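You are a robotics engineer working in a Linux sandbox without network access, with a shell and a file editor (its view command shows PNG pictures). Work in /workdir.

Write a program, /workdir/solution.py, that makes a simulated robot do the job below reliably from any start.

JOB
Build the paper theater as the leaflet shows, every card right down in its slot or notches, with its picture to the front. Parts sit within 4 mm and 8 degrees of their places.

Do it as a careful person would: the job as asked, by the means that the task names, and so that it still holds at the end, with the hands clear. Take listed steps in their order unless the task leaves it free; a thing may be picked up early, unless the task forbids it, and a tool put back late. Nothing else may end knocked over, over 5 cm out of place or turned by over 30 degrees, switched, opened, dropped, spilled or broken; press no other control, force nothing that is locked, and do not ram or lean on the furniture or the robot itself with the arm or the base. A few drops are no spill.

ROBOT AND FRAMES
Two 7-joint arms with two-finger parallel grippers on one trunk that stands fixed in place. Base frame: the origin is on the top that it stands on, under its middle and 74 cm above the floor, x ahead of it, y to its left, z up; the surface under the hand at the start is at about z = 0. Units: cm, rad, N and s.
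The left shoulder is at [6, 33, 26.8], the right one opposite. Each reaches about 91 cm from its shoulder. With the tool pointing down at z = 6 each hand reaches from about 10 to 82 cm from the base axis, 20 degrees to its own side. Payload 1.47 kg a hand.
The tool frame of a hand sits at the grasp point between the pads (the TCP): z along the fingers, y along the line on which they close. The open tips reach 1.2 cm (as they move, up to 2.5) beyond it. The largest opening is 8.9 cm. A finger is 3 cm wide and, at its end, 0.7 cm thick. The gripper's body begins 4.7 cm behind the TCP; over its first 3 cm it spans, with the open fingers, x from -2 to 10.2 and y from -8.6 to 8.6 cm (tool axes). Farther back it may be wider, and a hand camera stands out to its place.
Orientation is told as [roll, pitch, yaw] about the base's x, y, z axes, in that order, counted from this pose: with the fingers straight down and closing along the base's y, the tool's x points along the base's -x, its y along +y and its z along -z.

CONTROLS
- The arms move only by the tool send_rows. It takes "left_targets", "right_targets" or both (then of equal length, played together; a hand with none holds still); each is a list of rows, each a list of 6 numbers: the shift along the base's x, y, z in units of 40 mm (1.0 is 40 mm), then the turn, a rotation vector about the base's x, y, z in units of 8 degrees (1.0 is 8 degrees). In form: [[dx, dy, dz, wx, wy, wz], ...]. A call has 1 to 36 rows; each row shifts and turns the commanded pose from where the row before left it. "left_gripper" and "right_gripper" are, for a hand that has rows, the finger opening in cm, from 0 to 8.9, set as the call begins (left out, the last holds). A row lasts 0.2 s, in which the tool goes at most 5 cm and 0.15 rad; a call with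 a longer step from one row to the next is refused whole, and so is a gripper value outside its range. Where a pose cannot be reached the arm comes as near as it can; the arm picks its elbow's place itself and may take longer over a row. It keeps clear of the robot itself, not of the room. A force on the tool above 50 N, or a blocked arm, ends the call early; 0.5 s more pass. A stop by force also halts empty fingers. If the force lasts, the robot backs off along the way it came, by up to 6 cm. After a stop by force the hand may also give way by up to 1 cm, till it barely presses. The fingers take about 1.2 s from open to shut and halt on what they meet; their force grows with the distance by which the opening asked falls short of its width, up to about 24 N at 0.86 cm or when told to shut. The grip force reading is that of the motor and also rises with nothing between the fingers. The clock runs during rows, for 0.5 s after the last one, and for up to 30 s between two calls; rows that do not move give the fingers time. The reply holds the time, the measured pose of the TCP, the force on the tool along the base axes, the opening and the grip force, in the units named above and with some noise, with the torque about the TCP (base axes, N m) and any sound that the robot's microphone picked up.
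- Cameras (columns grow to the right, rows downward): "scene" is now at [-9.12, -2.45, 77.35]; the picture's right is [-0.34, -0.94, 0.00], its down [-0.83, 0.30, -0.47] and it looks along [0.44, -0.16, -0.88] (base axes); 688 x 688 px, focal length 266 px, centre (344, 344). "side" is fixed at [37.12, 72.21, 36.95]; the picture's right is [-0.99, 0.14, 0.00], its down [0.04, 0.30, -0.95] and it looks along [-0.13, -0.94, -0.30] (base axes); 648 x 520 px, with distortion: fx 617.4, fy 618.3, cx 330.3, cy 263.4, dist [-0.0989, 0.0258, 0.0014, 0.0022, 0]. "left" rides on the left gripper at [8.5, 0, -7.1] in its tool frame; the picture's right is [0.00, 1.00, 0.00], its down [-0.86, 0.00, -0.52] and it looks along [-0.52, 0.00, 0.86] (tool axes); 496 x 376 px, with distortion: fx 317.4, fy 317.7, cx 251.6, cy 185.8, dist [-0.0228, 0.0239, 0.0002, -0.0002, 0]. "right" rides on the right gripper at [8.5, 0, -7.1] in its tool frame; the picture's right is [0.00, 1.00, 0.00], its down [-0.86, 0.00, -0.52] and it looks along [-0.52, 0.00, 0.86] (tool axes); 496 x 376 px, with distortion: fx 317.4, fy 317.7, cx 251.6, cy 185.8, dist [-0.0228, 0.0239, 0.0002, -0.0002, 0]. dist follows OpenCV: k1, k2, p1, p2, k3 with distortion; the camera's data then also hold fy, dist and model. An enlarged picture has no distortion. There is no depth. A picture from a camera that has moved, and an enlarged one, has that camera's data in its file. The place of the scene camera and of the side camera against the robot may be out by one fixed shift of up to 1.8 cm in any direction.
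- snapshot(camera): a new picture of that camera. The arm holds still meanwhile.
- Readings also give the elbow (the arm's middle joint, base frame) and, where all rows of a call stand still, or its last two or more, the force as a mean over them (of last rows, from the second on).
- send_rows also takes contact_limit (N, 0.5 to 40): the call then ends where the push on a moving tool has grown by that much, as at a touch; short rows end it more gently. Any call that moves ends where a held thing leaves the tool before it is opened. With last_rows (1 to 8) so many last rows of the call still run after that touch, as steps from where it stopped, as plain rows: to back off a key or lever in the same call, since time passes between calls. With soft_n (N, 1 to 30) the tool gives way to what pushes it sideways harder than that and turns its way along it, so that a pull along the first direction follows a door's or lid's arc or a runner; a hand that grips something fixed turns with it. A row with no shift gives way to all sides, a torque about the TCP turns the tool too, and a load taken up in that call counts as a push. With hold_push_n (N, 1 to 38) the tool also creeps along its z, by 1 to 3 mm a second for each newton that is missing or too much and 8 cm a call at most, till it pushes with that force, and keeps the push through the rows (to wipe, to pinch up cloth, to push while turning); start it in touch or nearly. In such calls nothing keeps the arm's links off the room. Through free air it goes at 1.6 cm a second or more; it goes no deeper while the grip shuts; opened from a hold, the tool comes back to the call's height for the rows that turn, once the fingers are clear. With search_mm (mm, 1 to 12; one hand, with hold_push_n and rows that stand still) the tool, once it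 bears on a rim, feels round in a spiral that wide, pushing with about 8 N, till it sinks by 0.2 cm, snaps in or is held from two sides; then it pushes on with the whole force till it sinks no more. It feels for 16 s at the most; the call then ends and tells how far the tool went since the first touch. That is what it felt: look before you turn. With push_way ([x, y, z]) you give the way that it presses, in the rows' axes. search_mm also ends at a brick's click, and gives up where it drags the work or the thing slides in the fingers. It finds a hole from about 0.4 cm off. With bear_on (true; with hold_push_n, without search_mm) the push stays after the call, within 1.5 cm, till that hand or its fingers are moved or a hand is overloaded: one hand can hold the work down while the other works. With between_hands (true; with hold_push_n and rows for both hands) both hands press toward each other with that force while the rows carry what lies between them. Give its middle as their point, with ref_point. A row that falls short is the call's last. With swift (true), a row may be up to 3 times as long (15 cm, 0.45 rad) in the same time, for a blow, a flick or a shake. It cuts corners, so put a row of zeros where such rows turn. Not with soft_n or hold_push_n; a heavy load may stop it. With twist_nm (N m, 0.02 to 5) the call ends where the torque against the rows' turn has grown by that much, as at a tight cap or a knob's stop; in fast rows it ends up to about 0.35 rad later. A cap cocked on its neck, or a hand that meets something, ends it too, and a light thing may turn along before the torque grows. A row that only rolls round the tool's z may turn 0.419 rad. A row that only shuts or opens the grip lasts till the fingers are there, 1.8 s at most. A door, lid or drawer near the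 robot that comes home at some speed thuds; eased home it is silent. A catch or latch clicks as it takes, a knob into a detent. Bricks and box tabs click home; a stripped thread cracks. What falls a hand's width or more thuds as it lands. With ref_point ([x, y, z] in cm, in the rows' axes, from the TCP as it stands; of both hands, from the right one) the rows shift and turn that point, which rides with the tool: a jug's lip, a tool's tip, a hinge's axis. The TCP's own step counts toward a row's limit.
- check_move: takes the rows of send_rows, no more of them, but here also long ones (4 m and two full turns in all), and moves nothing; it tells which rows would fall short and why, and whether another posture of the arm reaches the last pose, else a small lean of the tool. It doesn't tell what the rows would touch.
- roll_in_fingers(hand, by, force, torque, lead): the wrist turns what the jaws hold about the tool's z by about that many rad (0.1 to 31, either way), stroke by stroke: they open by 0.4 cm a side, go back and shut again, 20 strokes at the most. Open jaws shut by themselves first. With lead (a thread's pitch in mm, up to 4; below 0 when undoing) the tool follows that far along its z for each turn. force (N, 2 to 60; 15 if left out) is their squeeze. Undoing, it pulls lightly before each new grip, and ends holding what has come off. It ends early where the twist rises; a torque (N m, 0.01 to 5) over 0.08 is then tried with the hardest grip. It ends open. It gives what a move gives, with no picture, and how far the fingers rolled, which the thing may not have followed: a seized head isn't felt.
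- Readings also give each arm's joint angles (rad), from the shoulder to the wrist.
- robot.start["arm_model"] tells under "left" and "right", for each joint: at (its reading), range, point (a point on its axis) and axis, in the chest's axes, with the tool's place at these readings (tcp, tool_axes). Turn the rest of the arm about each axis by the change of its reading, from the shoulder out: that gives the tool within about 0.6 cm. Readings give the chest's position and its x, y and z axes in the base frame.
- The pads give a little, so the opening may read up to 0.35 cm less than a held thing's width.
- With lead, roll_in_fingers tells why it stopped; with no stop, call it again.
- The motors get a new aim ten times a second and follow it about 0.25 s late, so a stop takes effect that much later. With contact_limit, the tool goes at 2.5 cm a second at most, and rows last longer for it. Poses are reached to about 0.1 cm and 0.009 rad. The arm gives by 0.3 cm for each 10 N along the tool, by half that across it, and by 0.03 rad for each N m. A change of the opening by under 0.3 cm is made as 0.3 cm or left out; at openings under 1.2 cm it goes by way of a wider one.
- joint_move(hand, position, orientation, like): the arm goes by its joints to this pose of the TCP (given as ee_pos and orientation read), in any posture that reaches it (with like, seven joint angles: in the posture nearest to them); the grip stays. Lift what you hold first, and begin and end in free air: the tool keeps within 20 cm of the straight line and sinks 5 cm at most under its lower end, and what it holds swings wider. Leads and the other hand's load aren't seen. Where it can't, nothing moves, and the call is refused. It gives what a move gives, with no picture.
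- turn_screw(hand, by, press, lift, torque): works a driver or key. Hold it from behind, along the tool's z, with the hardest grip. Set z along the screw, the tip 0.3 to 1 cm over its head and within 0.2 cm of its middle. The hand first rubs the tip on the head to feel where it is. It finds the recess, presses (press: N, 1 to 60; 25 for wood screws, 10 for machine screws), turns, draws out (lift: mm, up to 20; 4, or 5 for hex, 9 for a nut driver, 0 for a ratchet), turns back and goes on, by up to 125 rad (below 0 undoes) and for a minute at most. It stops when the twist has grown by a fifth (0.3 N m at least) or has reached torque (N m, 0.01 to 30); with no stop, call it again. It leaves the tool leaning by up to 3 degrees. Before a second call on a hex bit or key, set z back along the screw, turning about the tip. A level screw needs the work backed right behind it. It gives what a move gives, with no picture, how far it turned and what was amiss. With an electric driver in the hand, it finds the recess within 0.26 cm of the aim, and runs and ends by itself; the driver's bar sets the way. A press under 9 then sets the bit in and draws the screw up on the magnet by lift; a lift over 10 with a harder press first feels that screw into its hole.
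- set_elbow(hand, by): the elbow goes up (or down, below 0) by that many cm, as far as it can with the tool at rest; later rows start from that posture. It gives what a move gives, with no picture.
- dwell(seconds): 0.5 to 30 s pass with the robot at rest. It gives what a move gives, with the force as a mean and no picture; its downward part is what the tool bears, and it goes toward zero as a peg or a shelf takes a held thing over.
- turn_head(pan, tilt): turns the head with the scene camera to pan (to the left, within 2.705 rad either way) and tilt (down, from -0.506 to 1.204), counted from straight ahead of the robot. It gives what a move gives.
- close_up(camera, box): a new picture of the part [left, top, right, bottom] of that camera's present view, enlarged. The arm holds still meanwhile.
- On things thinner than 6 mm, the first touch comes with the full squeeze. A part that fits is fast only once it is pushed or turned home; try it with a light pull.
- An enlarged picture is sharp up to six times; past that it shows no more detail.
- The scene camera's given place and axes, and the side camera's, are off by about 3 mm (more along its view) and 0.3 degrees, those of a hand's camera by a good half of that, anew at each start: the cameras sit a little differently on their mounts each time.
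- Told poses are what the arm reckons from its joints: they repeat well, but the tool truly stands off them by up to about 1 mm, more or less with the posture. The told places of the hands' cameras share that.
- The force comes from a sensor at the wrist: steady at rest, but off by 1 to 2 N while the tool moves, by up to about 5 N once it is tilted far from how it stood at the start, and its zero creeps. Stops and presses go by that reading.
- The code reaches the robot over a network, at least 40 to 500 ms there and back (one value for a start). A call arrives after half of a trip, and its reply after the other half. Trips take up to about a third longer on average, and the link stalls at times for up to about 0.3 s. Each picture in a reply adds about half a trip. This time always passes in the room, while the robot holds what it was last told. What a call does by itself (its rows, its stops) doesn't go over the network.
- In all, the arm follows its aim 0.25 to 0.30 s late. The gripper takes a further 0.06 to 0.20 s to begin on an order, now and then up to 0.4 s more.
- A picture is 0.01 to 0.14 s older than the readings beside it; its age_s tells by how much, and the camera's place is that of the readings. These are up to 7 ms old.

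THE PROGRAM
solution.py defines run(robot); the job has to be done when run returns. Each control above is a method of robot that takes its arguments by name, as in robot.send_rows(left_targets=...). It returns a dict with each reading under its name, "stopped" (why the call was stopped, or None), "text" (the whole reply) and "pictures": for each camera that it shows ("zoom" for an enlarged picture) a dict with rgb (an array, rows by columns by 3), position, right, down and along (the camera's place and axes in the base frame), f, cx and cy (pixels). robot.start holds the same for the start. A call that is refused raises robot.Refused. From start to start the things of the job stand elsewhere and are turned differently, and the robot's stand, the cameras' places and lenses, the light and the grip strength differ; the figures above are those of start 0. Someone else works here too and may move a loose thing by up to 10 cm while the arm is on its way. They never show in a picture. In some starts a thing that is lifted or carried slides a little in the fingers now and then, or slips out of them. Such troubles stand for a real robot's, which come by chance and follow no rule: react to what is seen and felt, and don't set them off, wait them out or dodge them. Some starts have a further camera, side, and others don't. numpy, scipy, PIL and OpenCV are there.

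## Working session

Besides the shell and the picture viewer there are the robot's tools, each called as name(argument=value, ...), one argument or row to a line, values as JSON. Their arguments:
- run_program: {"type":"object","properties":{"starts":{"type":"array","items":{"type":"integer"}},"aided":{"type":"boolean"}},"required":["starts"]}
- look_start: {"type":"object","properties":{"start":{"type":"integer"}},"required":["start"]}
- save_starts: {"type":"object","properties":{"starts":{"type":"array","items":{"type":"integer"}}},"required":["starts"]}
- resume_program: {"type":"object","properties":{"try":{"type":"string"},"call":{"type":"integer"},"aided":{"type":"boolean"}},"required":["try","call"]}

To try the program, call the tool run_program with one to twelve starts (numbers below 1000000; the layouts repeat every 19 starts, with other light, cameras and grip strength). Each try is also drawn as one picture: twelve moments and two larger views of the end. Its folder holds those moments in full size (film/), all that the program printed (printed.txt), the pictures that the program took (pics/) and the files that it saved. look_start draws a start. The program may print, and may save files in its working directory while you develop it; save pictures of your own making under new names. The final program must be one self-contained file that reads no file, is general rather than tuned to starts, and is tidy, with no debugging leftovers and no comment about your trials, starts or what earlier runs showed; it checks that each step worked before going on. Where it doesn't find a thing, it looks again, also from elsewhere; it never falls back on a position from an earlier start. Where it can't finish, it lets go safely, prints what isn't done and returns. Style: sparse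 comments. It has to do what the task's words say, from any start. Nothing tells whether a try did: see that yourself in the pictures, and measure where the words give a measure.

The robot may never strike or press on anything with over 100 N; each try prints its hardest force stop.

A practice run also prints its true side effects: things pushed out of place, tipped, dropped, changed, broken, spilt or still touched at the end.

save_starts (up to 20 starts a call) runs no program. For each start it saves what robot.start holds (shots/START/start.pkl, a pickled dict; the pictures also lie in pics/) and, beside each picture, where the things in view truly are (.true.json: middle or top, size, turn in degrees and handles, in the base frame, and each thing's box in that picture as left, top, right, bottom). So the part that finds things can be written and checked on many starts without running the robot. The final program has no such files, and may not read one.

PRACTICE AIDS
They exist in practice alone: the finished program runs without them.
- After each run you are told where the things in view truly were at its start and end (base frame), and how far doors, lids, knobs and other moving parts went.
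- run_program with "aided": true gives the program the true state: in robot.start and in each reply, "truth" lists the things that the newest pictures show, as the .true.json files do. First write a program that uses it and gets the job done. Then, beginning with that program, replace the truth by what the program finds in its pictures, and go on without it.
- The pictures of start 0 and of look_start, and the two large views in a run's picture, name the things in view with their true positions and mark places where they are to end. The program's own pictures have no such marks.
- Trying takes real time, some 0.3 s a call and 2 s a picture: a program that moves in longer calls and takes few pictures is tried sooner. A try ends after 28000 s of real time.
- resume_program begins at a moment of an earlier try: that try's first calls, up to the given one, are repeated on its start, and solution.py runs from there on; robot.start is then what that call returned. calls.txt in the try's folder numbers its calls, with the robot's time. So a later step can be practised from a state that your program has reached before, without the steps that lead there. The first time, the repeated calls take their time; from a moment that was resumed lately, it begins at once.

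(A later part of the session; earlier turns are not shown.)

run_program(
  starts=[103,104,105,106,107,108,109,110,111,112,113,114],
  aided=false,
)

```text
start 103: the program ran to its end; ended at 944 s after 444 calls; force stops 0; side effects: none; picture: runs/064_start103/film.png
truly, at the start (base frame, cm): theater base middle [23.9, -5.4, 1.1], turned 24.0 degrees; night sky card middle [45.3, -32.2, 7.5], turned -66.0 degrees; hill card middle [26.8, 20.4, 4.3], turned -106.0 degrees; pine tree card middle [40.5, -40.0, 5.2], turned -66.0 degrees; cottage card middle [18.8, 18.5, 4.4], turned -106.0 degrees; hedgehog card middle [36.7, -31.3, 3.2], turned -66.0 degrees; toadstool card middle [21.3, 27.2, 3.6], turned -106.0 degrees; fence card middle [31.9, -38.2, 2.4], turned -66.0 degrees; stage arch middle [30.5, 19.3, 7.5], turned -106.0 degrees; notched rail middle [16.4, 23.3, 2.2], turned -106.0 degrees; notched rail middle [35.2, -36.7, 2.2], turned -66.0 degrees; moon hanger middle [41.7, -33.8, 4.0], turned -66.0 degrees; cloud hanger middle [23.4, 21.4, 3.3], turned -106.0 degrees; black dauber middle [45.3, 38.5, 3.9], turned -105.0 degrees; mini mister middle [38.3, 38.5, 4.1], turned -90.0 degrees; pink dauber middle [45.3, 45.5, 3.9], turned -65.0 degrees
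truly, at the end (base frame, cm): theater base middle [24.0, -5.4, 1.1], turned 24.0 degrees; night sky card middle [21.5, 0.1, 7.7], turned 24.0 degrees; hill card middle [22.5, -2.1, 4.5], turned 24.0 degrees; pine tree card middle [19.3, -6.2, 5.3], turned 24.0 degrees; cottage card middle [26.6, -2.9, 4.6], turned 24.0 degrees; hedgehog card middle [23.3, -7.0, 3.4], turned 24.0 degrees; toadstool card middle [29.6, -4.2, 3.8], turned 24.0 degrees; fence card middle [25.5, -8.7, 2.6], turned 24.0 degrees; stage arch middle [26.4, -10.9, 7.7], turned 24.0 degrees; notched rail middle [16.6, -8.6, 14.2], turned 114.0 degrees; notched rail middle [31.3, -2.2, 14.2], turned -66.0 degrees; moon hanger middle [23.0, -3.2, 12.8], turned 24.0 degrees; cloud hanger middle [24.9, -7.6, 13.5], turned 24.0 degrees
END t944 calls 444 pics 104 cpu 78

start 104: the program ran to its end; ended at 944 s after 441 calls; force stops 0; side effects: none; picture: runs/064_start104/film.png
truly, at the start (base frame, cm): theater base middle [37.6, 1.7, 1.1], turned 149.0 degrees; night sky card middle [37.1, -29.9, 7.5], turned -122.0 degrees; hill card middle [33.3, 31.7, 4.3], turned -94.0 degrees; pine tree card middle [28.1, -30.4, 5.2], turned -122.0 degrees; cottage card middle [25.8, 28.2, 4.4], turned -94.0 degrees; hedgehog card middle [33.1, -22.3, 3.2], turned -122.0 degrees; toadstool card middle [26.4, 37.2, 3.6], turned -94.0 degrees; fence card middle [24.7, -22.2, 2.4], turned -122.0 degrees; stage arch middle [37.1, 31.4, 7.5], turned -94.0 degrees; notched rail middle [22.5, 32.5, 2.2], turned -94.0 degrees; notched rail middle [27.7, -24.1, 2.2], turned -122.0 degrees; moon hanger middle [33.9, -27.9, 4.0], turned -122.0 degrees; cloud hanger middle [29.7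, 32.0, 3.3], turned -94.0 degrees; mini mister middle [38.3, 48.5, 4.1], turned -90.0 degrees; black dauber middle [45.3, 48.5, 3.9], turned -105.0 degrees; pink dauber middle [45.3, 55.5, 3.9], turned -65.0 degrees
truly, at the end (base frame, cm): theater base middle [37.7, 1.7, 1.1], turned 149.0 degrees; night sky card middle [34.7, -3.5, 7.7], turned 149.0 degrees; hill card middle [35.9, -1.4, 4.5], turned 149.0 degrees; pine tree card middle [41.0, -1.7, 5.3], turned 149.0 degrees; cottage card middle [34.2, 2.4, 4.6], turned 149.0 degrees; hedgehog card middle [39.4, 2.1, 3.4], turned 149.0 degrees; toadstool card middle [33.5, 5.6, 3.8], turned 149.0 degrees; fence card middle [39.6, 4.8, 2.6], turned 149.0 degrees; stage arch middle [40.8, 6.8, 7.7], turned 149.0 degrees; notched rail middle [44.6, -2.4, 14.2], turned 59.0 degrees; notched rail middle [30.9, 5.8, 14.2], turned 59.0 degrees; moon hanger middle [36.5, -0.4, 12.8], turned 150.0 degrees; cloud hanger middle [39.0, 3.7, 13.5], turned 149.0 degrees; heart page middle [13.8, -70.3, 1.5], turned -88.0 degrees; dauber cap middle [24.3, 62.5, 1.0], turned 90.0 degrees; dauber cap middle [24.3, 55.5, 1.0], turned 90.0 degrees
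END t944 calls 441 pics 104 cpu 94

start 105: the program ran to its end; ended at 1141 s after 465 calls; force stops 0; side effects: none; picture: runs/064_start105/film.png
truly, at the start (base frame, cm): theater base middle [38.5, -0.2, 1.1], turned -10.0 degrees; night sky card middle [45.6, -25.0, 7.5], turned -91.0 degrees; hill card middle [34.9, 30.7, 4.3], turned -71.0 degrees; pine tree card middle [38.0, -30.1, 5.2], turned -91.0 degrees; cottage card middle [29.4, 24.5, 4.4], turned -71.0 degrees; hedgehog card middle [38.2, -20.5, 3.2], turned -91.0 degrees; toadstool card middle [26.5, 33.1, 3.6], turned -71.0 degrees; fence card middle [31.0, -24.7, 2.4], turned -91.0 degrees; stage arch middle [38.6, 31.9, 7.5], turned -71.0 degrees; notched rail middle [24.7, 27.1, 2.2], turned -71.0 degrees; notched rail middle [34.6, -24.8, 2.2], turned -91.0 degrees; moon hanger middle [41.7, -25.0, 4.0], turned -91.0 degrees; cloud hanger middle [31.5, 29.5, 3.3], turned -71.0 degrees; leaflet middle [64.4, 15.7, 13.3], turned -89.0 degrees; mini mister middle [38.3, 48.5, 4.1], turned -90.0 degrees; black dauber middle [45.3, 48.5, 3.9], turned -105.0 degrees
truly, at the end (base frame, cm): theater base middle [38.4, -0.3, 1.1], turned -11.0 degrees; night sky card middle [39.5, 5.6, 7.7], turned -11.0 degrees; hill card middle [39.0, 3.3, 4.5], turned -11.0 degrees; pine tree card middle [34.1, 1.7, 5.3], turned -11.0 degrees; cottage card middle [42.0, 0.3, 4.6], turned -11.0 degrees; hedgehog card middle [37.0, -1.2, 3.4], turned -10.0 degrees; toadstool card middle [43.7, -2.5, 3.8], turned -11.0 degrees; fence card middle [37.7, -3.8, 2.6], turned -11.0 degrees; stage arch middle [37.3, -6.2, 7.7], turned -11.0 degrees; notched rail middle [30.6,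 1.2, 14.2], turned -101.0 degrees; notched rail middle [46.3, -1.8, 14.2], turned 79.0 degrees; moon hanger middle [38.9, 2.1, 12.8], turned -11.0 degrees; cloud hanger middle [38.0, -2.6, 13.5], turned -11.0 degrees; heart page middle [13.8, -70.3, 1.5], turned -88.0 degrees; flower page middle [22.8, -70.3, 1.5], turned -92.0 degrees; page rest middle [13.8, -70.3, 0.6], turned -90.0 degrees
END t1140 calls 465 pics 112 cpu 96

start 106: the program ran to its end; ended at 924 s after 461 calls; force stops 0; side effects: none; picture: runs/064_start106/film.png
truly, at the start (base frame, cm): theater base middle [36.0, -1.4, 1.1], turned -96.0 degrees; night sky card middle [47.0, -31.3, 7.5], turned -98.0 degrees; hill card middle [44.5, 25.1, 4.3], turned -74.0 degrees; pine tree card middle [38.9, -35.4, 5.2], turned -98.0 degrees; cottage card middle [38.7, 19.3, 4.4], turned -74.0 degrees; hedgehog card middle [40.2, -26.0, 3.2], turned -98.0 degrees; toadstool card middle [36.2, 27.9, 3.6], turned -74.0 degrees; fence card middle [32.5, -29.3, 2.4], turned -98.0 degrees; stage arch middle [48.2, 26.2, 7.5], turned -74.0 degrees; notched rail middle [34.1, 22.1, 2.2], turned -74.0 degrees; notched rail middle [36.0, -29.8, 2.2], turned -98.0 degrees; moon hanger middle [43.2, -30.8, 4.0], turned -98.0 degrees; cloud hanger middle [41.0, 24.1, 3.3], turned -74.0 degrees; card holder middle [41.0, 24.1, 0.9], turned -74.0 degrees; mini mister middle [38.3, 43.5, 4.1], turned -90.0 degrees; black dauber middle [45.3, 43.5, 3.9], turned -105.0 degrees
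truly, at the end (base frame, cm): theater base middle [36.0, -1.4, 1.1], turned -96.0 degrees; night sky card middle [42.0, -2.0, 7.7], turned -96.0 degrees; hill card middle [39.6, -1.8, 4.5], turned -96.0 degrees; pine tree card middle [37.7, 3.1, 5.3], turned -96.0 degrees; cottage card middle [36.9, -4.9, 4.6], turned -96.0 degrees; hedgehog card middle [35.0, 0.0, 3.4], turned -96.0 degrees; toadstool card middle [34.3, -6.9, 3.8], turned -96.0 degrees; fence card middle [32.5, -1.0, 2.6], turned -96.0 degrees; stage arch middle [30.1, -0.8, 7.7], turned -96.0 degrees; notched rail middle [36.8, 6.6, 14.2], turned 174.0 degrees; notched rail middle [35.2, -9.3, 14.2], turned -6.0 degrees; moon hanger middle [38.4, -1.6, 12.8], turned -96.0 degrees; cloud hanger middle [33.7, -1.2, 13.5], turned -96.0 degrees; heart page middle [13.8, -75.3, 1.5], turned -88.0 degrees
END t924 calls 461 pics 114 cpu 91

start 107: the program ran to its end; ended at 1050 s after 418 calls; force stops 0; side effects: none; picture: runs/064_start107/film.png
truly, at the start (base frame, cm): theater base middle [30.8, 1.1, 1.1], turned -162.0 degrees; night sky card middle [39.0, -31.3, 7.5], turned -91.0 degrees; hill card middle [33.2, 26.2, 4.3], turned -93.0 degrees; pine tree card middle [31.4, -36.3, 5.2], turned -91.0 degrees; cottage card middle [25.8, 22.6, 4.4], turned -93.0 degrees; hedgehog card middle [31.6, -26.8, 3.2], turned -91.0 degrees; toadstool card middle [26.3, 31.6, 3.6], turned -93.0 degrees; fence card middle [24.3, -31.0, 2.4], turned -91.0 degrees; stage arch middle [37.0, 26.0, 7.5], turned -93.0 degrees; notched rail middle [22.4, 26.8, 2.2], turned -93.0 degrees; notched rail middle [27.9, -31.0, 2.2], turned -91.0 degrees; moon hanger middle [35.1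, -31.2, 4.0], turned -91.0 degrees; cloud hanger middle [29.6, 26.4, 3.3], turned -93.0 degrees; black dauber middle [40.3, 43.5, 3.9], turned -105.0 degrees; mini mister middle [33.3, 43.5, 4.1], turned -90.0 degrees; leaflet middle [57.7, -0.3, 13.3], turned -83.0 degrees
truly, at the end (base frame, cm): theater base middle [30.8, 1.1, 1.1], turned -162.0 degrees; night sky card middle [32.7, -4.6, 7.7], turned -162.0 degrees; hill card middle [31.9, -2.3, 4.5], turned -162.0 degrees; pine tree card middle [35.6, 1.4, 5.3], turned -162.0 degrees; cottage card middle [27.9, -1.1, 4.6], turned -162.0 degrees; hedgehog card middle [31.7, 2.7, 3.4], turned -162.0 degrees; toadstool card middle [25.1, 0.5, 3.8], turned -162.0 degrees; fence card middle [29.8, 4.6, 2.6], turned -162.0 degrees; stage arch middle [29.0, 6.8, 7.7], turned -162.0 degrees; notched rail middle [38.4, 3.6, 14.2], turned -72.0 degrees; notched rail middle [23.2, -1.3, 14.2], turned -72.0 degrees; moon hanger middle [31.5, -1.1, 12.8], turned -162.0 degrees; cloud hanger middle [30.1, 3.4, 13.5], turned -162.0 degrees; dauber cap middle [19.3, 57.5, 1.0], turned 90.0 degrees; spray top middle [26.3, 57.5, 1.7], turned 90.0 degrees; dauber cap middle [19.3, 50.5, 1.0], turned 90.0 degrees
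END t1049 calls 418 pics 100 cpu 80

start 108: the program ran to its end; ended at 1994 s after 822 calls; force stops 1, the hardest at 50 N; side effects: none; picture: runs/064_start108/film.png
truly, at the start (base frame, cm): theater base middle [21.0, 13.2, 1.1], turned -39.0 degrees; night sky card middle [28.7, -14.5, 7.5], turned -95.0 degrees; hill card middle [41.5, 40.0, 4.3], turned -105.0 degrees; pine tree card middle [20.9, -19.1, 5.2], turned -95.0 degrees; cottage card middle [33.5, 38.0, 4.4], turned -105.0 degrees; hedgehog card middle [21.7, -9.6, 3.2], turned -95.0 degrees; toadstool card middle [35.8, 46.7, 3.6], turned -105.0 degrees; fence card middle [14.1, -13.3, 2.4], turned -95.0 degrees; stage arch middle [45.3, 39.1, 7.5], turned -105.0 degrees; notched rail middle [31.1, 42.8, 2.2], turned -105.0 degrees; notched rail middle [17.7, -13.6, 2.2], turned -95.0 degrees; moon hanger middle [24.9, -14.2, 4.0], turned -95.0 degrees; cloud hanger middle [38.0, 41.0, 3.3], turned -105.0 degrees; leaflet middle [63.3, 2.6, 13.3], turned -90.0 degrees; mini mister middle [38.3, 58.5, 4.1], turned -90.0 degrees; black dauber middle [45.3, 58.5, 3.9], turned -105.0 degrees
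truly, at the end (base frame, cm): theater base middle [21.1, 13.2, 1.1], turned -39.0 degrees; night sky card middle [24.8, 17.9, 7.7], turned -39.0 degrees; hill card middle [23.4, 16.0, 4.5], turned -39.0 degrees; pine tree card middle [18.2, 17.0, 5.3], turned -39.0 degrees; cottage card middle [24.5, 12.0, 4.6], turned -39.0 degrees; hedgehog card middle [19.3, 13.1, 3.4], turned -39.0 degrees; toadstool card middle [24.7, 8.8, 3.8], turned -39.0 degrees; fence card middle [18.9, 10.4, 2.6], turned -39.0 degrees; stage arch middle [17.4, 8.5, 7.7], turned -39.0 degrees; notched rail middle [14.9, 18.2, 14.2], turned -129.0 degrees; notched rail middle [27.3, 8.2, 14.2], turned 51.0 degrees; moon hanger middle [22.6, 15.1, 12.8], turned -39.0 degrees; cloud hanger middle [19.6, 11.3, 13.5], turned -39.0 degrees; heart page middle [13.8, -60.3, 1.5], turned -88.0 degrees; flower page middle [22.8, -60.3, 1.5], turned -92.0 degrees; page rest middle [13.8, -60.3, 0.6], turned -90.0 degrees
END t1994 calls 822 pics 180 cpu 422

start 109: the program ran to its end; ended at 964 s after 438 calls; force stops 0; side effects: none; picture: runs/064_start109/film.png
truly, at the start (base frame, cm): theater base middle [32.3, 0.4, 1.1], turned 166.0 degrees; night sky card middle [40.5, -28.1, 7.5], turned -104.0 degrees; hill card middle [38.0, 28.2, 4.3], turned -85.0 degrees; pine tree card middle [32.1, -31.5, 5.2], turned -104.0 degrees; cottage card middle [31.2, 23.5, 4.4], turned -85.0 degrees; hedgehog card middle [34.3, -22.2, 3.2], turned -104.0 degrees; toadstool card middle [30.3, 32.5, 3.6], turned -85.0 degrees; fence card middle [26.3, -24.7, 2.4], turned -104.0 degrees; stage arch middle [41.8, 28.5, 7.5], turned -85.0 degrees; notched rail middle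 [27.2, 27.2, 2.2], turned -85.0 degrees; notched rail middle [29.8, -25.6, 2.2], turned -104.0 degrees; moon hanger middle [36.8, -27.3, 4.0], turned -104.0 degrees; cloud hanger middle [34.4, 27.8, 3.3], turned -85.0 degrees; black dauber middle [45.3, 48.5, 3.9], turned -105.0 degrees; mini mister middle [38.3, 48.5, 4.1], turned -90.0 degrees; pink dauber middle [45.3, 55.5, 3.9], turned -65.0 degrees
truly, at the end (base frame, cm): theater base middle [32.4, 0.3, 1.1], turned 166.0 degrees; night sky card middle [31.0, -5.5, 7.7], turned 166.0 degrees; hill card middle [31.6, -3.2, 4.5], turned 166.0 degrees; pine tree card middle [36.6, -2.0, 5.4], turned 166.0 degrees; cottage card middle [28.9, 0.0, 4.6], turned 166.0 degrees; hedgehog card middle [34.0, 1.2, 3.4], turned 166.0 degrees; toadstool card middle [27.3, 2.8, 3.8], turned 166.0 degrees; fence card middle [33.3, 3.8, 2.6], turned 166.0 degrees; stage arch middle [33.9, 6.1, 7.7], turned 166.0 degrees; notched rail middle [40.2, -1.6, 14.2], turned -104.0 degrees; notched rail middle [24.7, 2.3, 14.2], turned -104.0 degrees; moon hanger middle [31.9, -2.0, 12.8], turned 166.0 degrees; cloud hanger middle [33.1, 2.6, 13.5], turned 166.0 degrees; heart page middle [13.8, -70.3, 1.5], turned -88.0 degrees; dauber cap middle [24.3, 62.5, 1.0], turned 90.0 degrees; dauber cap middle [24.3, 55.5, 1.0], turned 90.0 degrees
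END t964 calls 438 pics 105 cpu 88

start 110: the program ran to its end; ended at 954 s after 447 calls; force stops 0; side effects: none; picture: runs/064_start110/film.png
truly, at the start (base frame, cm): theater base middle [37.1, -25.2, 1.1], turned 172.0 degrees; night sky card middle [29.1, -52.4, 7.5], turned -97.0 degrees; hill card middle [28.9, 1.1, 4.3], turned -100.0 degrees; pine tree card middle [21.0, -56.6, 5.2], turned -97.0 degrees; cottage card middle [21.1, -1.6, 4.4], turned -100.0 degrees; hedgehog card middle [22.2, -47.2, 3.2], turned -97.0 degrees; toadstool card middle [22.6, 7.2, 3.6], turned -100.0 degrees; fence card middle [14.5, -50.6, 2.4], turned -97.0 degrees; stage arch middle [32.7, 0.4, 7.5], turned -100.0 degrees; notched rail middle [18.2, 2.9, 2.2], turned -100.0 degrees; notched rail middle [18.1, -51.0, 2.2], turned -97.0 degrees; moon hanger middle [25.2, -51.9, 4.0], turned -97.0 degrees; cloud hanger middle [25.3, 1.7, 3.3], turned -100.0 degrees; card holder middle [21.7, -51.5, 0.9], turned -97.0 degrees; leaf page middle [4.8, -100.3, 1.5], turned -91.0 degrees; heart page middle [13.8, -100.3, 1.5], turned -88.0 degrees
truly, at the end (base frame, cm): theater base middle [37.0, -25.2, 1.1], turned 172.0 degrees; night sky card middle [36.2, -31.1, 7.7], turned 172.0 degrees; hill card middle [36.5, -28.7, 4.5], turned 172.0 degrees; pine tree card middle [41.4, -27.0, 5.4], turned 172.0 degrees; cottage card middle [33.5, -25.9, 4.6], turned 172.0 degrees; hedgehog card middle [38.5, -24.2, 3.4], turned 172.0 degrees; toadstool card middle [31.6, -23.2, 3.8], turned 172.0 degrees; fence card middle [37.5, -21.6, 2.6], turned 172.0 degrees; stage arch middle [37.8, -19.2, 7.7], turned 172.0 degrees; notched rail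 middle [44.9, -26.3, 14.2], turned 82.0 degrees; notched rail middle [29.1, -24.1, 14.2], turned 82.0 degrees; moon hanger middle [36.7, -27.6, 12.8], turned 172.0 degrees; cloud hanger middle [37.4, -22.8, 13.5], turned 172.0 degrees; card holder middle [21.7, -51.5, 0.9], turned -97.0 degrees
END t954 calls 447 pics 113 cpu 96

start 111: the program ran to its end; ended at 1099 s after 453 calls; force stops 0; side effects: none; picture: runs/064_start111/film.png
truly, at the start (base frame, cm): theater base middle [27.5, -7.1, 1.1], turned -176.0 degrees; night sky card middle [43.4, -30.4, 7.5], turned -81.0 degrees; hill card middle [30.6, 22.1, 4.3], turned -103.0 degrees; pine tree card middle [36.8, -36.7, 5.2], turned -81.0 degrees; cottage card middle [22.7, 19.8, 4.4], turned -103.0 degrees; hedgehog card middle [35.3, -27.3, 3.2], turned -81.0 degrees; toadstool card middle [24.7, 28.6, 3.6], turned -103.0 degrees; fence card middle [28.9, -32.7, 2.4], turned -81.0 degrees; stage arch middle [34.4, 21.3, 7.5], turned -103.0 degrees; notched rail middle [20.1, 24.5, 2.2], turned -103.0 degrees; notched rail middle [32.4, -32.2, 2.2], turned -81.0 degrees; moon hanger middle [39.6, -31.0, 4.0], turned -81.0 degrees; cloud hanger middle [27.1, 22.9, 3.3], turned -103.0 degrees; leaflet middle [61.4, -9.3, 13.3], turned -89.0 degrees; black dauber middle [45.3, 43.5, 3.9], turned -105.0 degrees; mini mister middle [38.3, 43.5, 4.1], turned -90.0 degrees
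truly, at the end (base frame, cm): theater base middle [27.6, -6.9, 1.1], turned -175.0 degrees; night sky card middle [28.1, -12.8, 7.7], turned -175.0 degrees; hill card middle [27.9, -10.5, 4.5], turned -175.0 degrees; pine tree card middle [32.2, -7.7, 5.4], turned -175.0 degrees; cottage card middle [24.2, -8.4, 4.6], turned -175.0 degrees; hedgehog card middle [28.8, -5.6, 3.4], turned -175.0 degrees; toadstool card middle [21.9, -6.2, 3.8], turned -175.0 degrees; fence card middle [27.2, -3.3, 2.6], turned -175.0 degrees; stage arch middle [27.1, -0.9, 7.7], turned -175.0 degrees; notched rail middle [35.6, -6.2, 14.2], turned -85.0 degrees; notched rail middle [19.7, -7.6, 14.2], turned -85.0 degrees; moon hanger middle [27.9, -9.2, 12.8], turned -175.0 degrees; cloud hanger middle [27.5, -4.4, 13.5], turned -175.0 degrees; dauber cap middle [24.3, 50.5, 1.0], turned 90.0 degrees; heart page middle [13.8, -75.3, 1.5], turned -88.0 degrees
END t1098 calls 453 pics 101 cpu 79

start 112: the program ran to its end; ended at 878 s after 411 calls; force stops 0; side effects: none; picture: runs/064_start112/film.png
truly, at the start (base frame, cm): theater base middle [28.9, 2.0, 1.1], turned -82.0 degrees; night sky card middle [44.7, -24.8, 7.5], turned -94.0 degrees; hill card middle [36.6, 29.6, 4.3], turned -117.0 degrees; pine tree card middle [36.9, -29.5, 5.2], turned -94.0 degrees; cottage card middle [28.3, 29.4, 4.4], turned -117.0 degrees; hedgehog card middle [37.6, -20.0, 3.2], turned -94.0 degrees; toadstool card middle [32.4, 37.4, 3.6], turned -117.0 degrees; fence card middle [30.1, -23.9, 2.4], turned -94.0 degrees; stage arch middle [40.0, 27.9, 7.5], turned -117.0 degrees; notched rail middle [26.9, 34.6, 2.2], turned -117.0 degrees; notched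 rail middle [33.7, -24.1, 2.2], turned -94.0 degrees; moon hanger middle [40.9, -24.6, 4.0], turned -94.0 degrees; cloud hanger middle [33.4, 31.3, 3.3], turned -117.0 degrees; mini mister middle [38.3, 48.5, 4.1], turned -90.0 degrees; black dauber middle [45.3, 48.5, 3.9], turned -105.0 degrees; pink dauber middle [45.3, 55.5, 3.9], turned -65.0 degrees
truly, at the end (base frame, cm): theater base middle [28.9, 2.0, 1.1], turned -82.0 degrees; night sky card middle [34.9, 2.9, 7.7], turned -82.0 degrees; hill card middle [32.5, 2.5, 4.5], turned -82.0 degrees; pine tree card middle [29.5, 6.7, 5.4], turned -82.0 degrees; cottage card middle [30.6, -1.2, 4.6], turned -82.0 degrees; hedgehog card middle [27.6, 3.2, 3.4], turned -82.0 degrees; toadstool card middle [28.5, -3.7, 3.8], turned -82.0 degrees; fence card middle [25.4, 1.4, 2.6], turned -82.0 degrees; stage arch middle [23.0, 1.2, 7.7], turned -82.0 degrees; notched rail middle [27.8, 9.9, 14.2], turned -172.0 degrees; notched rail middle [30.1, -5.9, 14.2], turned 8.0 degrees; moon hanger middle [31.3, 2.4, 12.8], turned -82.0 degrees; cloud hanger middle [26.6, 1.6, 13.5], turned -82.0 degrees; heart page middle [13.8, -70.3, 1.5], turned -88.0 degrees; dauber cap middle [24.3, 62.5, 1.0], turned 90.0 degrees; dauber cap middle [24.3, 55.5, 1.0], turned 90.0 degrees
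END t877 calls 411 pics 100 cpu 67

start 113: the program ran to its end; ended at 2072 s after 830 calls; force stops 0; side effects: none; picture: runs/064_start113/film.png
truly, at the start (base frame, cm): theater base middle [34.9, -7.3, 1.1], turned -4.0 degrees; night sky card middle [35.5, -33.4, 7.5], turned -81.0 degrees; hill card middle [30.3, 19.3, 4.3], turned -62.0 degrees; pine tree card middle [29.0, -39.8, 5.2], turned -81.0 degrees; cottage card middle [25.9, 12.4, 4.4], turned -62.0 degrees; hedgehog card middle [27.5, -30.4, 3.2], turned -81.0 degrees; toadstool card middle [21.6, 20.3, 3.6], turned -62.0 degrees; fence card middle [21.1, -35.8, 2.4], turned -81.0 degrees; stage arch middle [33.7, 21.2, 7.5], turned -62.0 degrees; notched rail middle [20.9, 14.2, 2.2], turned -62.0 degrees; notched rail middle [24.6, -35.2, 2.2], turned -81.0 degrees; moon hanger middle [31.7, -34.1, 4.0], turned -81.0 degrees; cloud hanger middle [27.2, 17.6, 3.3], turned -62.0 degrees; card holder middle [28.2, -34.6, 0.9], turned -81.0 degrees; leaflet middle [63.4, 2.8, 13.3], turned -95.0 degrees; card holder middle [27.2, 17.6, 0.9], turned -62.0 degrees
truly, at the end (base frame, cm): theater base middle [34.8, -7.3, 1.1], turned -4.0 degrees; night sky card middle [35.2, -1.3, 7.7], turned -4.0 degrees; hill card middle [35.1, -3.7, 4.5], turned -4.0 degrees; pine tree card middle [30.3, -5.8, 5.3], turned -4.0 degrees; cottage card middle [38.3, -6.3, 4.6], turned -4.0 degrees; hedgehog card middle [33.5, -8.4, 3.4], turned -4.0 degrees; toadstool card middle [40.4, -8.9, 3.8], turned -4.0 degrees; fence card middle [34.6, -10.9, 2.6], turned -4.0 degrees; stage arch middle [34.4, -13.3, 7.7], turned -4.0 degrees; notched rail middle [26.9, -6.7,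 14.2], turned 86.0 degrees; notched rail middle [42.8, -7.8, 14.2], turned 86.0 degrees; moon hanger middle [35.0, -4.9, 12.8], turned -4.0 degrees; cloud hanger middle [34.7, -9.7, 13.5], turned -4.0 degrees; dauber cap middle [24.3, 52.5, 1.0], turned 90.0 degrees
END t2072 calls 830 pics 169 cpu 434

start 114: the program ran to its end; ended at 837 s after 408 calls; force stops 0; side effects: none; picture: runs/064_start114/film.png
truly, at the start (base frame, cm): theater base middle [36.8, -12.0, 1.1], turned -136.0 degrees; night sky card middle [31.7, -38.8, 7.5], turned -77.0 degrees; hill card middle [42.5, 14.6, 4.3], turned -110.0 degrees; pine tree card middle [25.6, -45.6, 5.2], turned -77.0 degrees; cottage card middle [34.4, 13.4, 4.4], turned -110.0 degrees; hedgehog card middle [23.5, -36.3, 3.2], turned -77.0 degrees; toadstool card middle [37.5, 21.8, 3.6], turned -110.0 degrees; fence card middle [17.4, -42.1, 2.4], turned -77.0 degrees; stage arch middle [46.2, 13.3, 7.5], turned -110.0 degrees; notched rail middle [32.4, 18.4, 2.2], turned -110.0 degrees; notched rail middle [20.9, -41.3, 2.2], turned -77.0 degrees; moon hanger middle [28.0, -39.7, 4.0], turned -77.0 degrees; cloud hanger middle [39.2, 15.9, 3.3], turned -110.0 degrees; leaflet middle [63.5, -13.0, 13.3], turned -89.0 degrees; card holder middle [39.2, 15.9, 0.9], turned -110.0 degrees; mini mister middle [38.3, 33.5, 4.1], turned -90.0 degrees
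truly, at the end (base frame, cm): theater base middle [36.9, -12.0, 1.1], turned -136.0 degrees; night sky card middle [41.0, -16.4, 7.7], turned -136.0 degrees; hill card middle [39.4, -14.6, 4.5], turned -136.0 degrees; pine tree card middle [41.0, -9.7, 5.3], turned -136.0 degrees; cottage card middle [35.2, -15.3, 4.6], turned -136.0 degrees; hedgehog card middle [36.9, -10.3, 3.4], turned -136.0 degrees; toadstool card middle [32.0, -15.1, 3.8], turned -136.0 degrees; fence card middle [34.4, -9.4, 2.6], turned -136.0 degrees; stage arch middle [32.7, -7.7, 7.7], turned -136.0 degrees; notched rail middle [42.6, -6.5, 14.2], turned 134.0 degrees; notched rail middle [31.1, -17.6, 14.2], turned -46.0 degrees; moon hanger middle [38.5, -13.7, 12.8], turned -136.0 degrees; cloud hanger middle [35.3, -10.3, 13.5], turned -136.0 degrees; dauber cap middle [24.3, 47.5, 1.0], turned 90.0 degrees
END t837 calls 408 pics 101 cpu 74
```

```bash
cd /workdir; for s in 103 104 105 106 107 108 109 110 111 112 113 114; do echo "--- $s"; grep -E "ASTRAY|^>> |STOP #|SOUND| ! #|taken down|REFUSED" runs/064_start$s/log.txt | cut -c1-420 | awk '{k=$0; sub(/#[0-9]+ t[0-9]+/,"",k); if(k!=p) print; p=k}' | head -24; done; cat dev/chk46.py | head -30
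```

```text
--- 103
   REFUSED #169 joint_move left [ 1.02 -0.68 -0.19  2.49  0.37  1.51 -0.4 ] it found no way there; nothing moved
   REFUSED #224 joint_move left [ 1.02 -0.68 -0.19  2.49  0.37  1.51 -0.4 ] it found no way there; nothing moved
--- 104
--- 105
   STOP #402 send_rows stopped in row 4 (left hand): the held thing left the tool; the commanded pose is now the measured one
   ! #402 advance: Trouble the card has slipped out of the fingers
>> recover cloud hanger #402 t996
--- 106
   STOP #140 send_rows stopped in row 5 (left hand): the held thing left the tool; the commanded pose is now the measured one
   ! #140 advance: Trouble the card has slipped out of the fingers
>> recover cottage #140 t307
   ! #230 look: Moved the holder of the stage arch is not where it was
--- 107
--- 108
   STOP #151 joint_move stopped (left hand): the held thing left the tool; the commanded pose is now the measured one
   SOUND #151 heard thud
   ! #151 show: Trouble the card has slipped out of the fingers
>> recover pine tree #151 t354
   STOP #394 send_rows stopped in row 13 (left hand): the force on the tool passed its limit at 50 N (the readings are from after the stop); the commanded pose is now the measured one
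>> recover pine tree #399 t1100
   STOP #620 send_rows stopped in row 5 (left hand): the held thing left the tool; the commanded pose is now the measured one
   ! #620 advance: Trouble the card has slipped out of the fingers
>> recover left rail #620 t1592
--- 109
--- 110
   REFUSED #356 joint_move right [ 0.41 -0.67  0.12  2.51 -0.13  1.46  2.24] it found no way there; nothing moved
--- 111
--- 112
--- 113
   STOP #167 joint_move stopped (right hand): the held thing left the tool; the commanded pose is now the measured one
   SOUND #167 heard thud
   ! #167 lay_down: Trouble the card has slipped out of the fingers
>> recover hedgehog #167 t369
   REFUSED #568 joint_move right [ 2.02 -0.9   0.14  1.87  0.08  1.67 -1.38] it found no way there; nothing moved
   REFUSED #570 joint_move right [ 2.02 -0.9   0.14  1.87  0.08  1.67 -1.38] it found no way there; nothing moved
   REFUSED #617 joint_move left [ 1.02 -0.68 -0.19  2.49  0.37  1.51 -0.4 ] it found no way there; nothing moved
--- 114
import numpy as np
R={79:"30.9 5.8 1.1 95;24.9 5.2 7.7 95;27.3 5.5 4.5 95;30.1 1.1 5.4 95;29.4 9.0 4.6 95;32.2 4.6 3.4 95;31.6 11.4 3.8 95;34.5 6.1 2.6 95;36.9 6.3 7.7 95;31.6 -2.2 14.2 -175;30.2 13.7 14.2 5;28.5 5.6 12.8 95;33.3 6.0 13.5 95",
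80:"14.5 0.3 1.1 89;8.5 0.4 7.7 89;10.9 0.4 4.5 89;13.3 -4.3 5.3 89;13.4 3.7 4.6 89;15.7 -1.0 3.4 89;15.8 5.9 3.8 89;18.1 0.2 2.6 90;20.5 0.3 7.7 89;14.4 -7.6 14.2 179;14.6 8.4 14.2 179;12.1 0.4 12.8 89;16.9 0.3 13.5 89",
81:"37.3 -0.8 1.1 150;34.3 -6.0 7.7 150;35.6 -4.0 4.5 150;40.7 -4.1 5.3 150;33.8 -0.2 4.6 150;39.1 -0.4 3.4 150;33.1 3.0 3.8 150;39.1 2.3 2.6 150;40.3 4.4 7.7 150;44.3 -4.8 14.2 -120;30.4 3.2 14.2 60;36.1 -2.9 12.8 150;38.6 1.2 13.5 150",
82:"27.4 -11.1 1.1 -1;27.6 -5.1 7.7 -1;27.4 -7.5 4.5 -1;22.9 -9.8 5.4 -1;30.8 -10.0 4.6 -1;26.0 -12.3 3.4 -1;33.0 -12.4 3.8 -1;27.4 -14.7 2.6 -1;27.3 -17.1 7.7 -1;19.5 -10.9 14.2 -91;35.5 -11.3 14.2 -92;27.6 -8.7 12.8 -2;27.4 -13.5 13.5 -2",
83:"37.7 4.9 1.1 108;32.0 3.0 7.7 108;34.2 3.8 4.5 108;38.0 0.2 5.4 109;35.5 7.8 4.6 108;39.3 4.0 3.4 108;37.1 10.6 3.8 109;41.1 6.0 2.6 109;43.4 6.8 7.7 108;40.3 -2.7 14.2 -162;35.2 12.5 14.2 18;35.4 4.1 12.8 108;40.0 5.6 13.5 109",
84:"23.8 -5.5 1.1 24;21.4 0.0 7.7 24;22.3 -2.2 4.5 24;19.1 -6.2 5.3 24;26.4 -3.0 4.6 24;23.1 -7.1 3.4 24;29.4 -4.3 3.8 24;25.2 -8.8 2.6 24;26.3 -10.9 7.7 24;16.5 -8.7 14.2 114;31.2 -2.2 14.2 -66;22.9 -3.2 12.8 24;24.8 -7.6 13.5 24",
85:"37.6 1.7 1.1 149;34.5 -3.4 7.7 149;35.7 -1.3 4.5 149;40.9 -1.6 5.3 149;34.0 2.5 4.6 149;39.3 2.1 3.4 149;33.4 5.6 3.8 149;39.4 4.8 2.6 149;40.7 6.9 7.7 149;44.5 -2.4 14.2 59;30.8 5.9 14.2 59;36.4 -0.3 12.8 149;38.8 3.8 13.5 149",
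86:"38.5 -0.3 1.1 -10;39.6 5.6 7.7 -10;39.1 3.3 4.5 -10;34.2 1.7 5.4 -10;42.1 0.3 4.6 -10;37.1 -1.2 3.4 -10;43.8 -2.4 3.8 -10;37.9 -3.8 2.6 -10;37.5 -6.2 7.7 -10;30.7 1.1 14.2 -100;46.5 -1.6 14.2 80;39.0 2.1 12.8 -10;38.2 -2.7 13.5 -10",
87:"36.0 -1.4 1.1 -96;42.0 -1.9 7.7 -96;39.6 -1.7 4.5 -96;37.7 3.1 5.3 -96;36.9 -4.9 4.6 -96;34.9 0.0 3.4 -95;34.3 -6.8 3.8 -96;32.4 -1.1 2.6 -96;30.1 -0.7 7.7 -96;36.8 6.6 14.2 174;35.3 -9.3 14.2 -6;38.4 -1.6 12.8 -96;33.7 -1.1 13.5 -96",
88:"30.8 1.0 1.1 -162;32.7 -4.7 7.7 -162;31.9 -2.4 4.5 -162;35.6 1.3 5.3 -162;28.0 -1.2 4.6 -162;31.8 2.6 3.4 -162;25.1 0.4 3.8 -162;29.8 4.5 2.6 -162;29.0 6.7 7.7 -162;38.5 3.5 14.2 -72;23.2 -1.4 14.2 -72;31.6 -1.2 12.8 -162;30.1 3.3 13.5 -162",
89:"21.2 13.1 1.1 -38;24.9 17.9 7.7 -38;23.4 16.0 4.5 -38;18.3 16.9 5.3 -39;24.6 12.0 4.6 -38;19.4 13.1 3.4 -38;24.9 8.8 3.8 -38;19.0 10.3 2.6 -38;17.5 8.5 7.7 -38;14.9 18.2 14.2 -128;27.5 8.2 14.2 52;22.7 15.0 12.8 -38;19.7 11.3 13.5 -39",
90:"33.0 0.3 1.1 165;31.5 -5.5 7.7 165;32.0 -3.2 4.5 165;37.1 -2.1 5.3 165;29.4 0.0 4.6 165;34.6 1.1 3.4 165;27.9 2.9 3.8 165;34.0 3.7 2.6 165;34.6 6.1 7.7 165;40.8 -1.8 14.2 -105;25.3 2.4 14.2 -105;32.4 -2.1 12.8 165;33.6 2.6 13.5 165"}
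W=np.array([(0,6,7.7),(0,3.6,4.45),(-4.6,1.2,5.35),(3.4,1.2,4.55),(-1.2,-1.2,3.4),(5.6,-1.2,3.84),(0,-3.6,2.55),(0,-6,7.7),(-8,0,14.2),(8,0,14.2),(0,2.4,12.8),(0,-2.4,13.45)])
for k,s in R.items():
    a=np.array([x.split() for x in s.split(';')],float); y=np.radians(a[0,3]); M=np.array([[np.cos(y),-np.sin(y),0],[np.sin(y),np.cos(y),0],[0,0,1]])
    e=np.linalg.norm((a[1:,:3]-(*a[0,:2],0))@M-W,axis=1); t=(a[1:,3]-a[0,3]+180)%360-180; t[8:10]=t[8:10]%180-90
    print(k,'max err %.1f mm (card %d), max turn %.0f'%(10*e.max(),e.argmax(),abs(t).max()))
```

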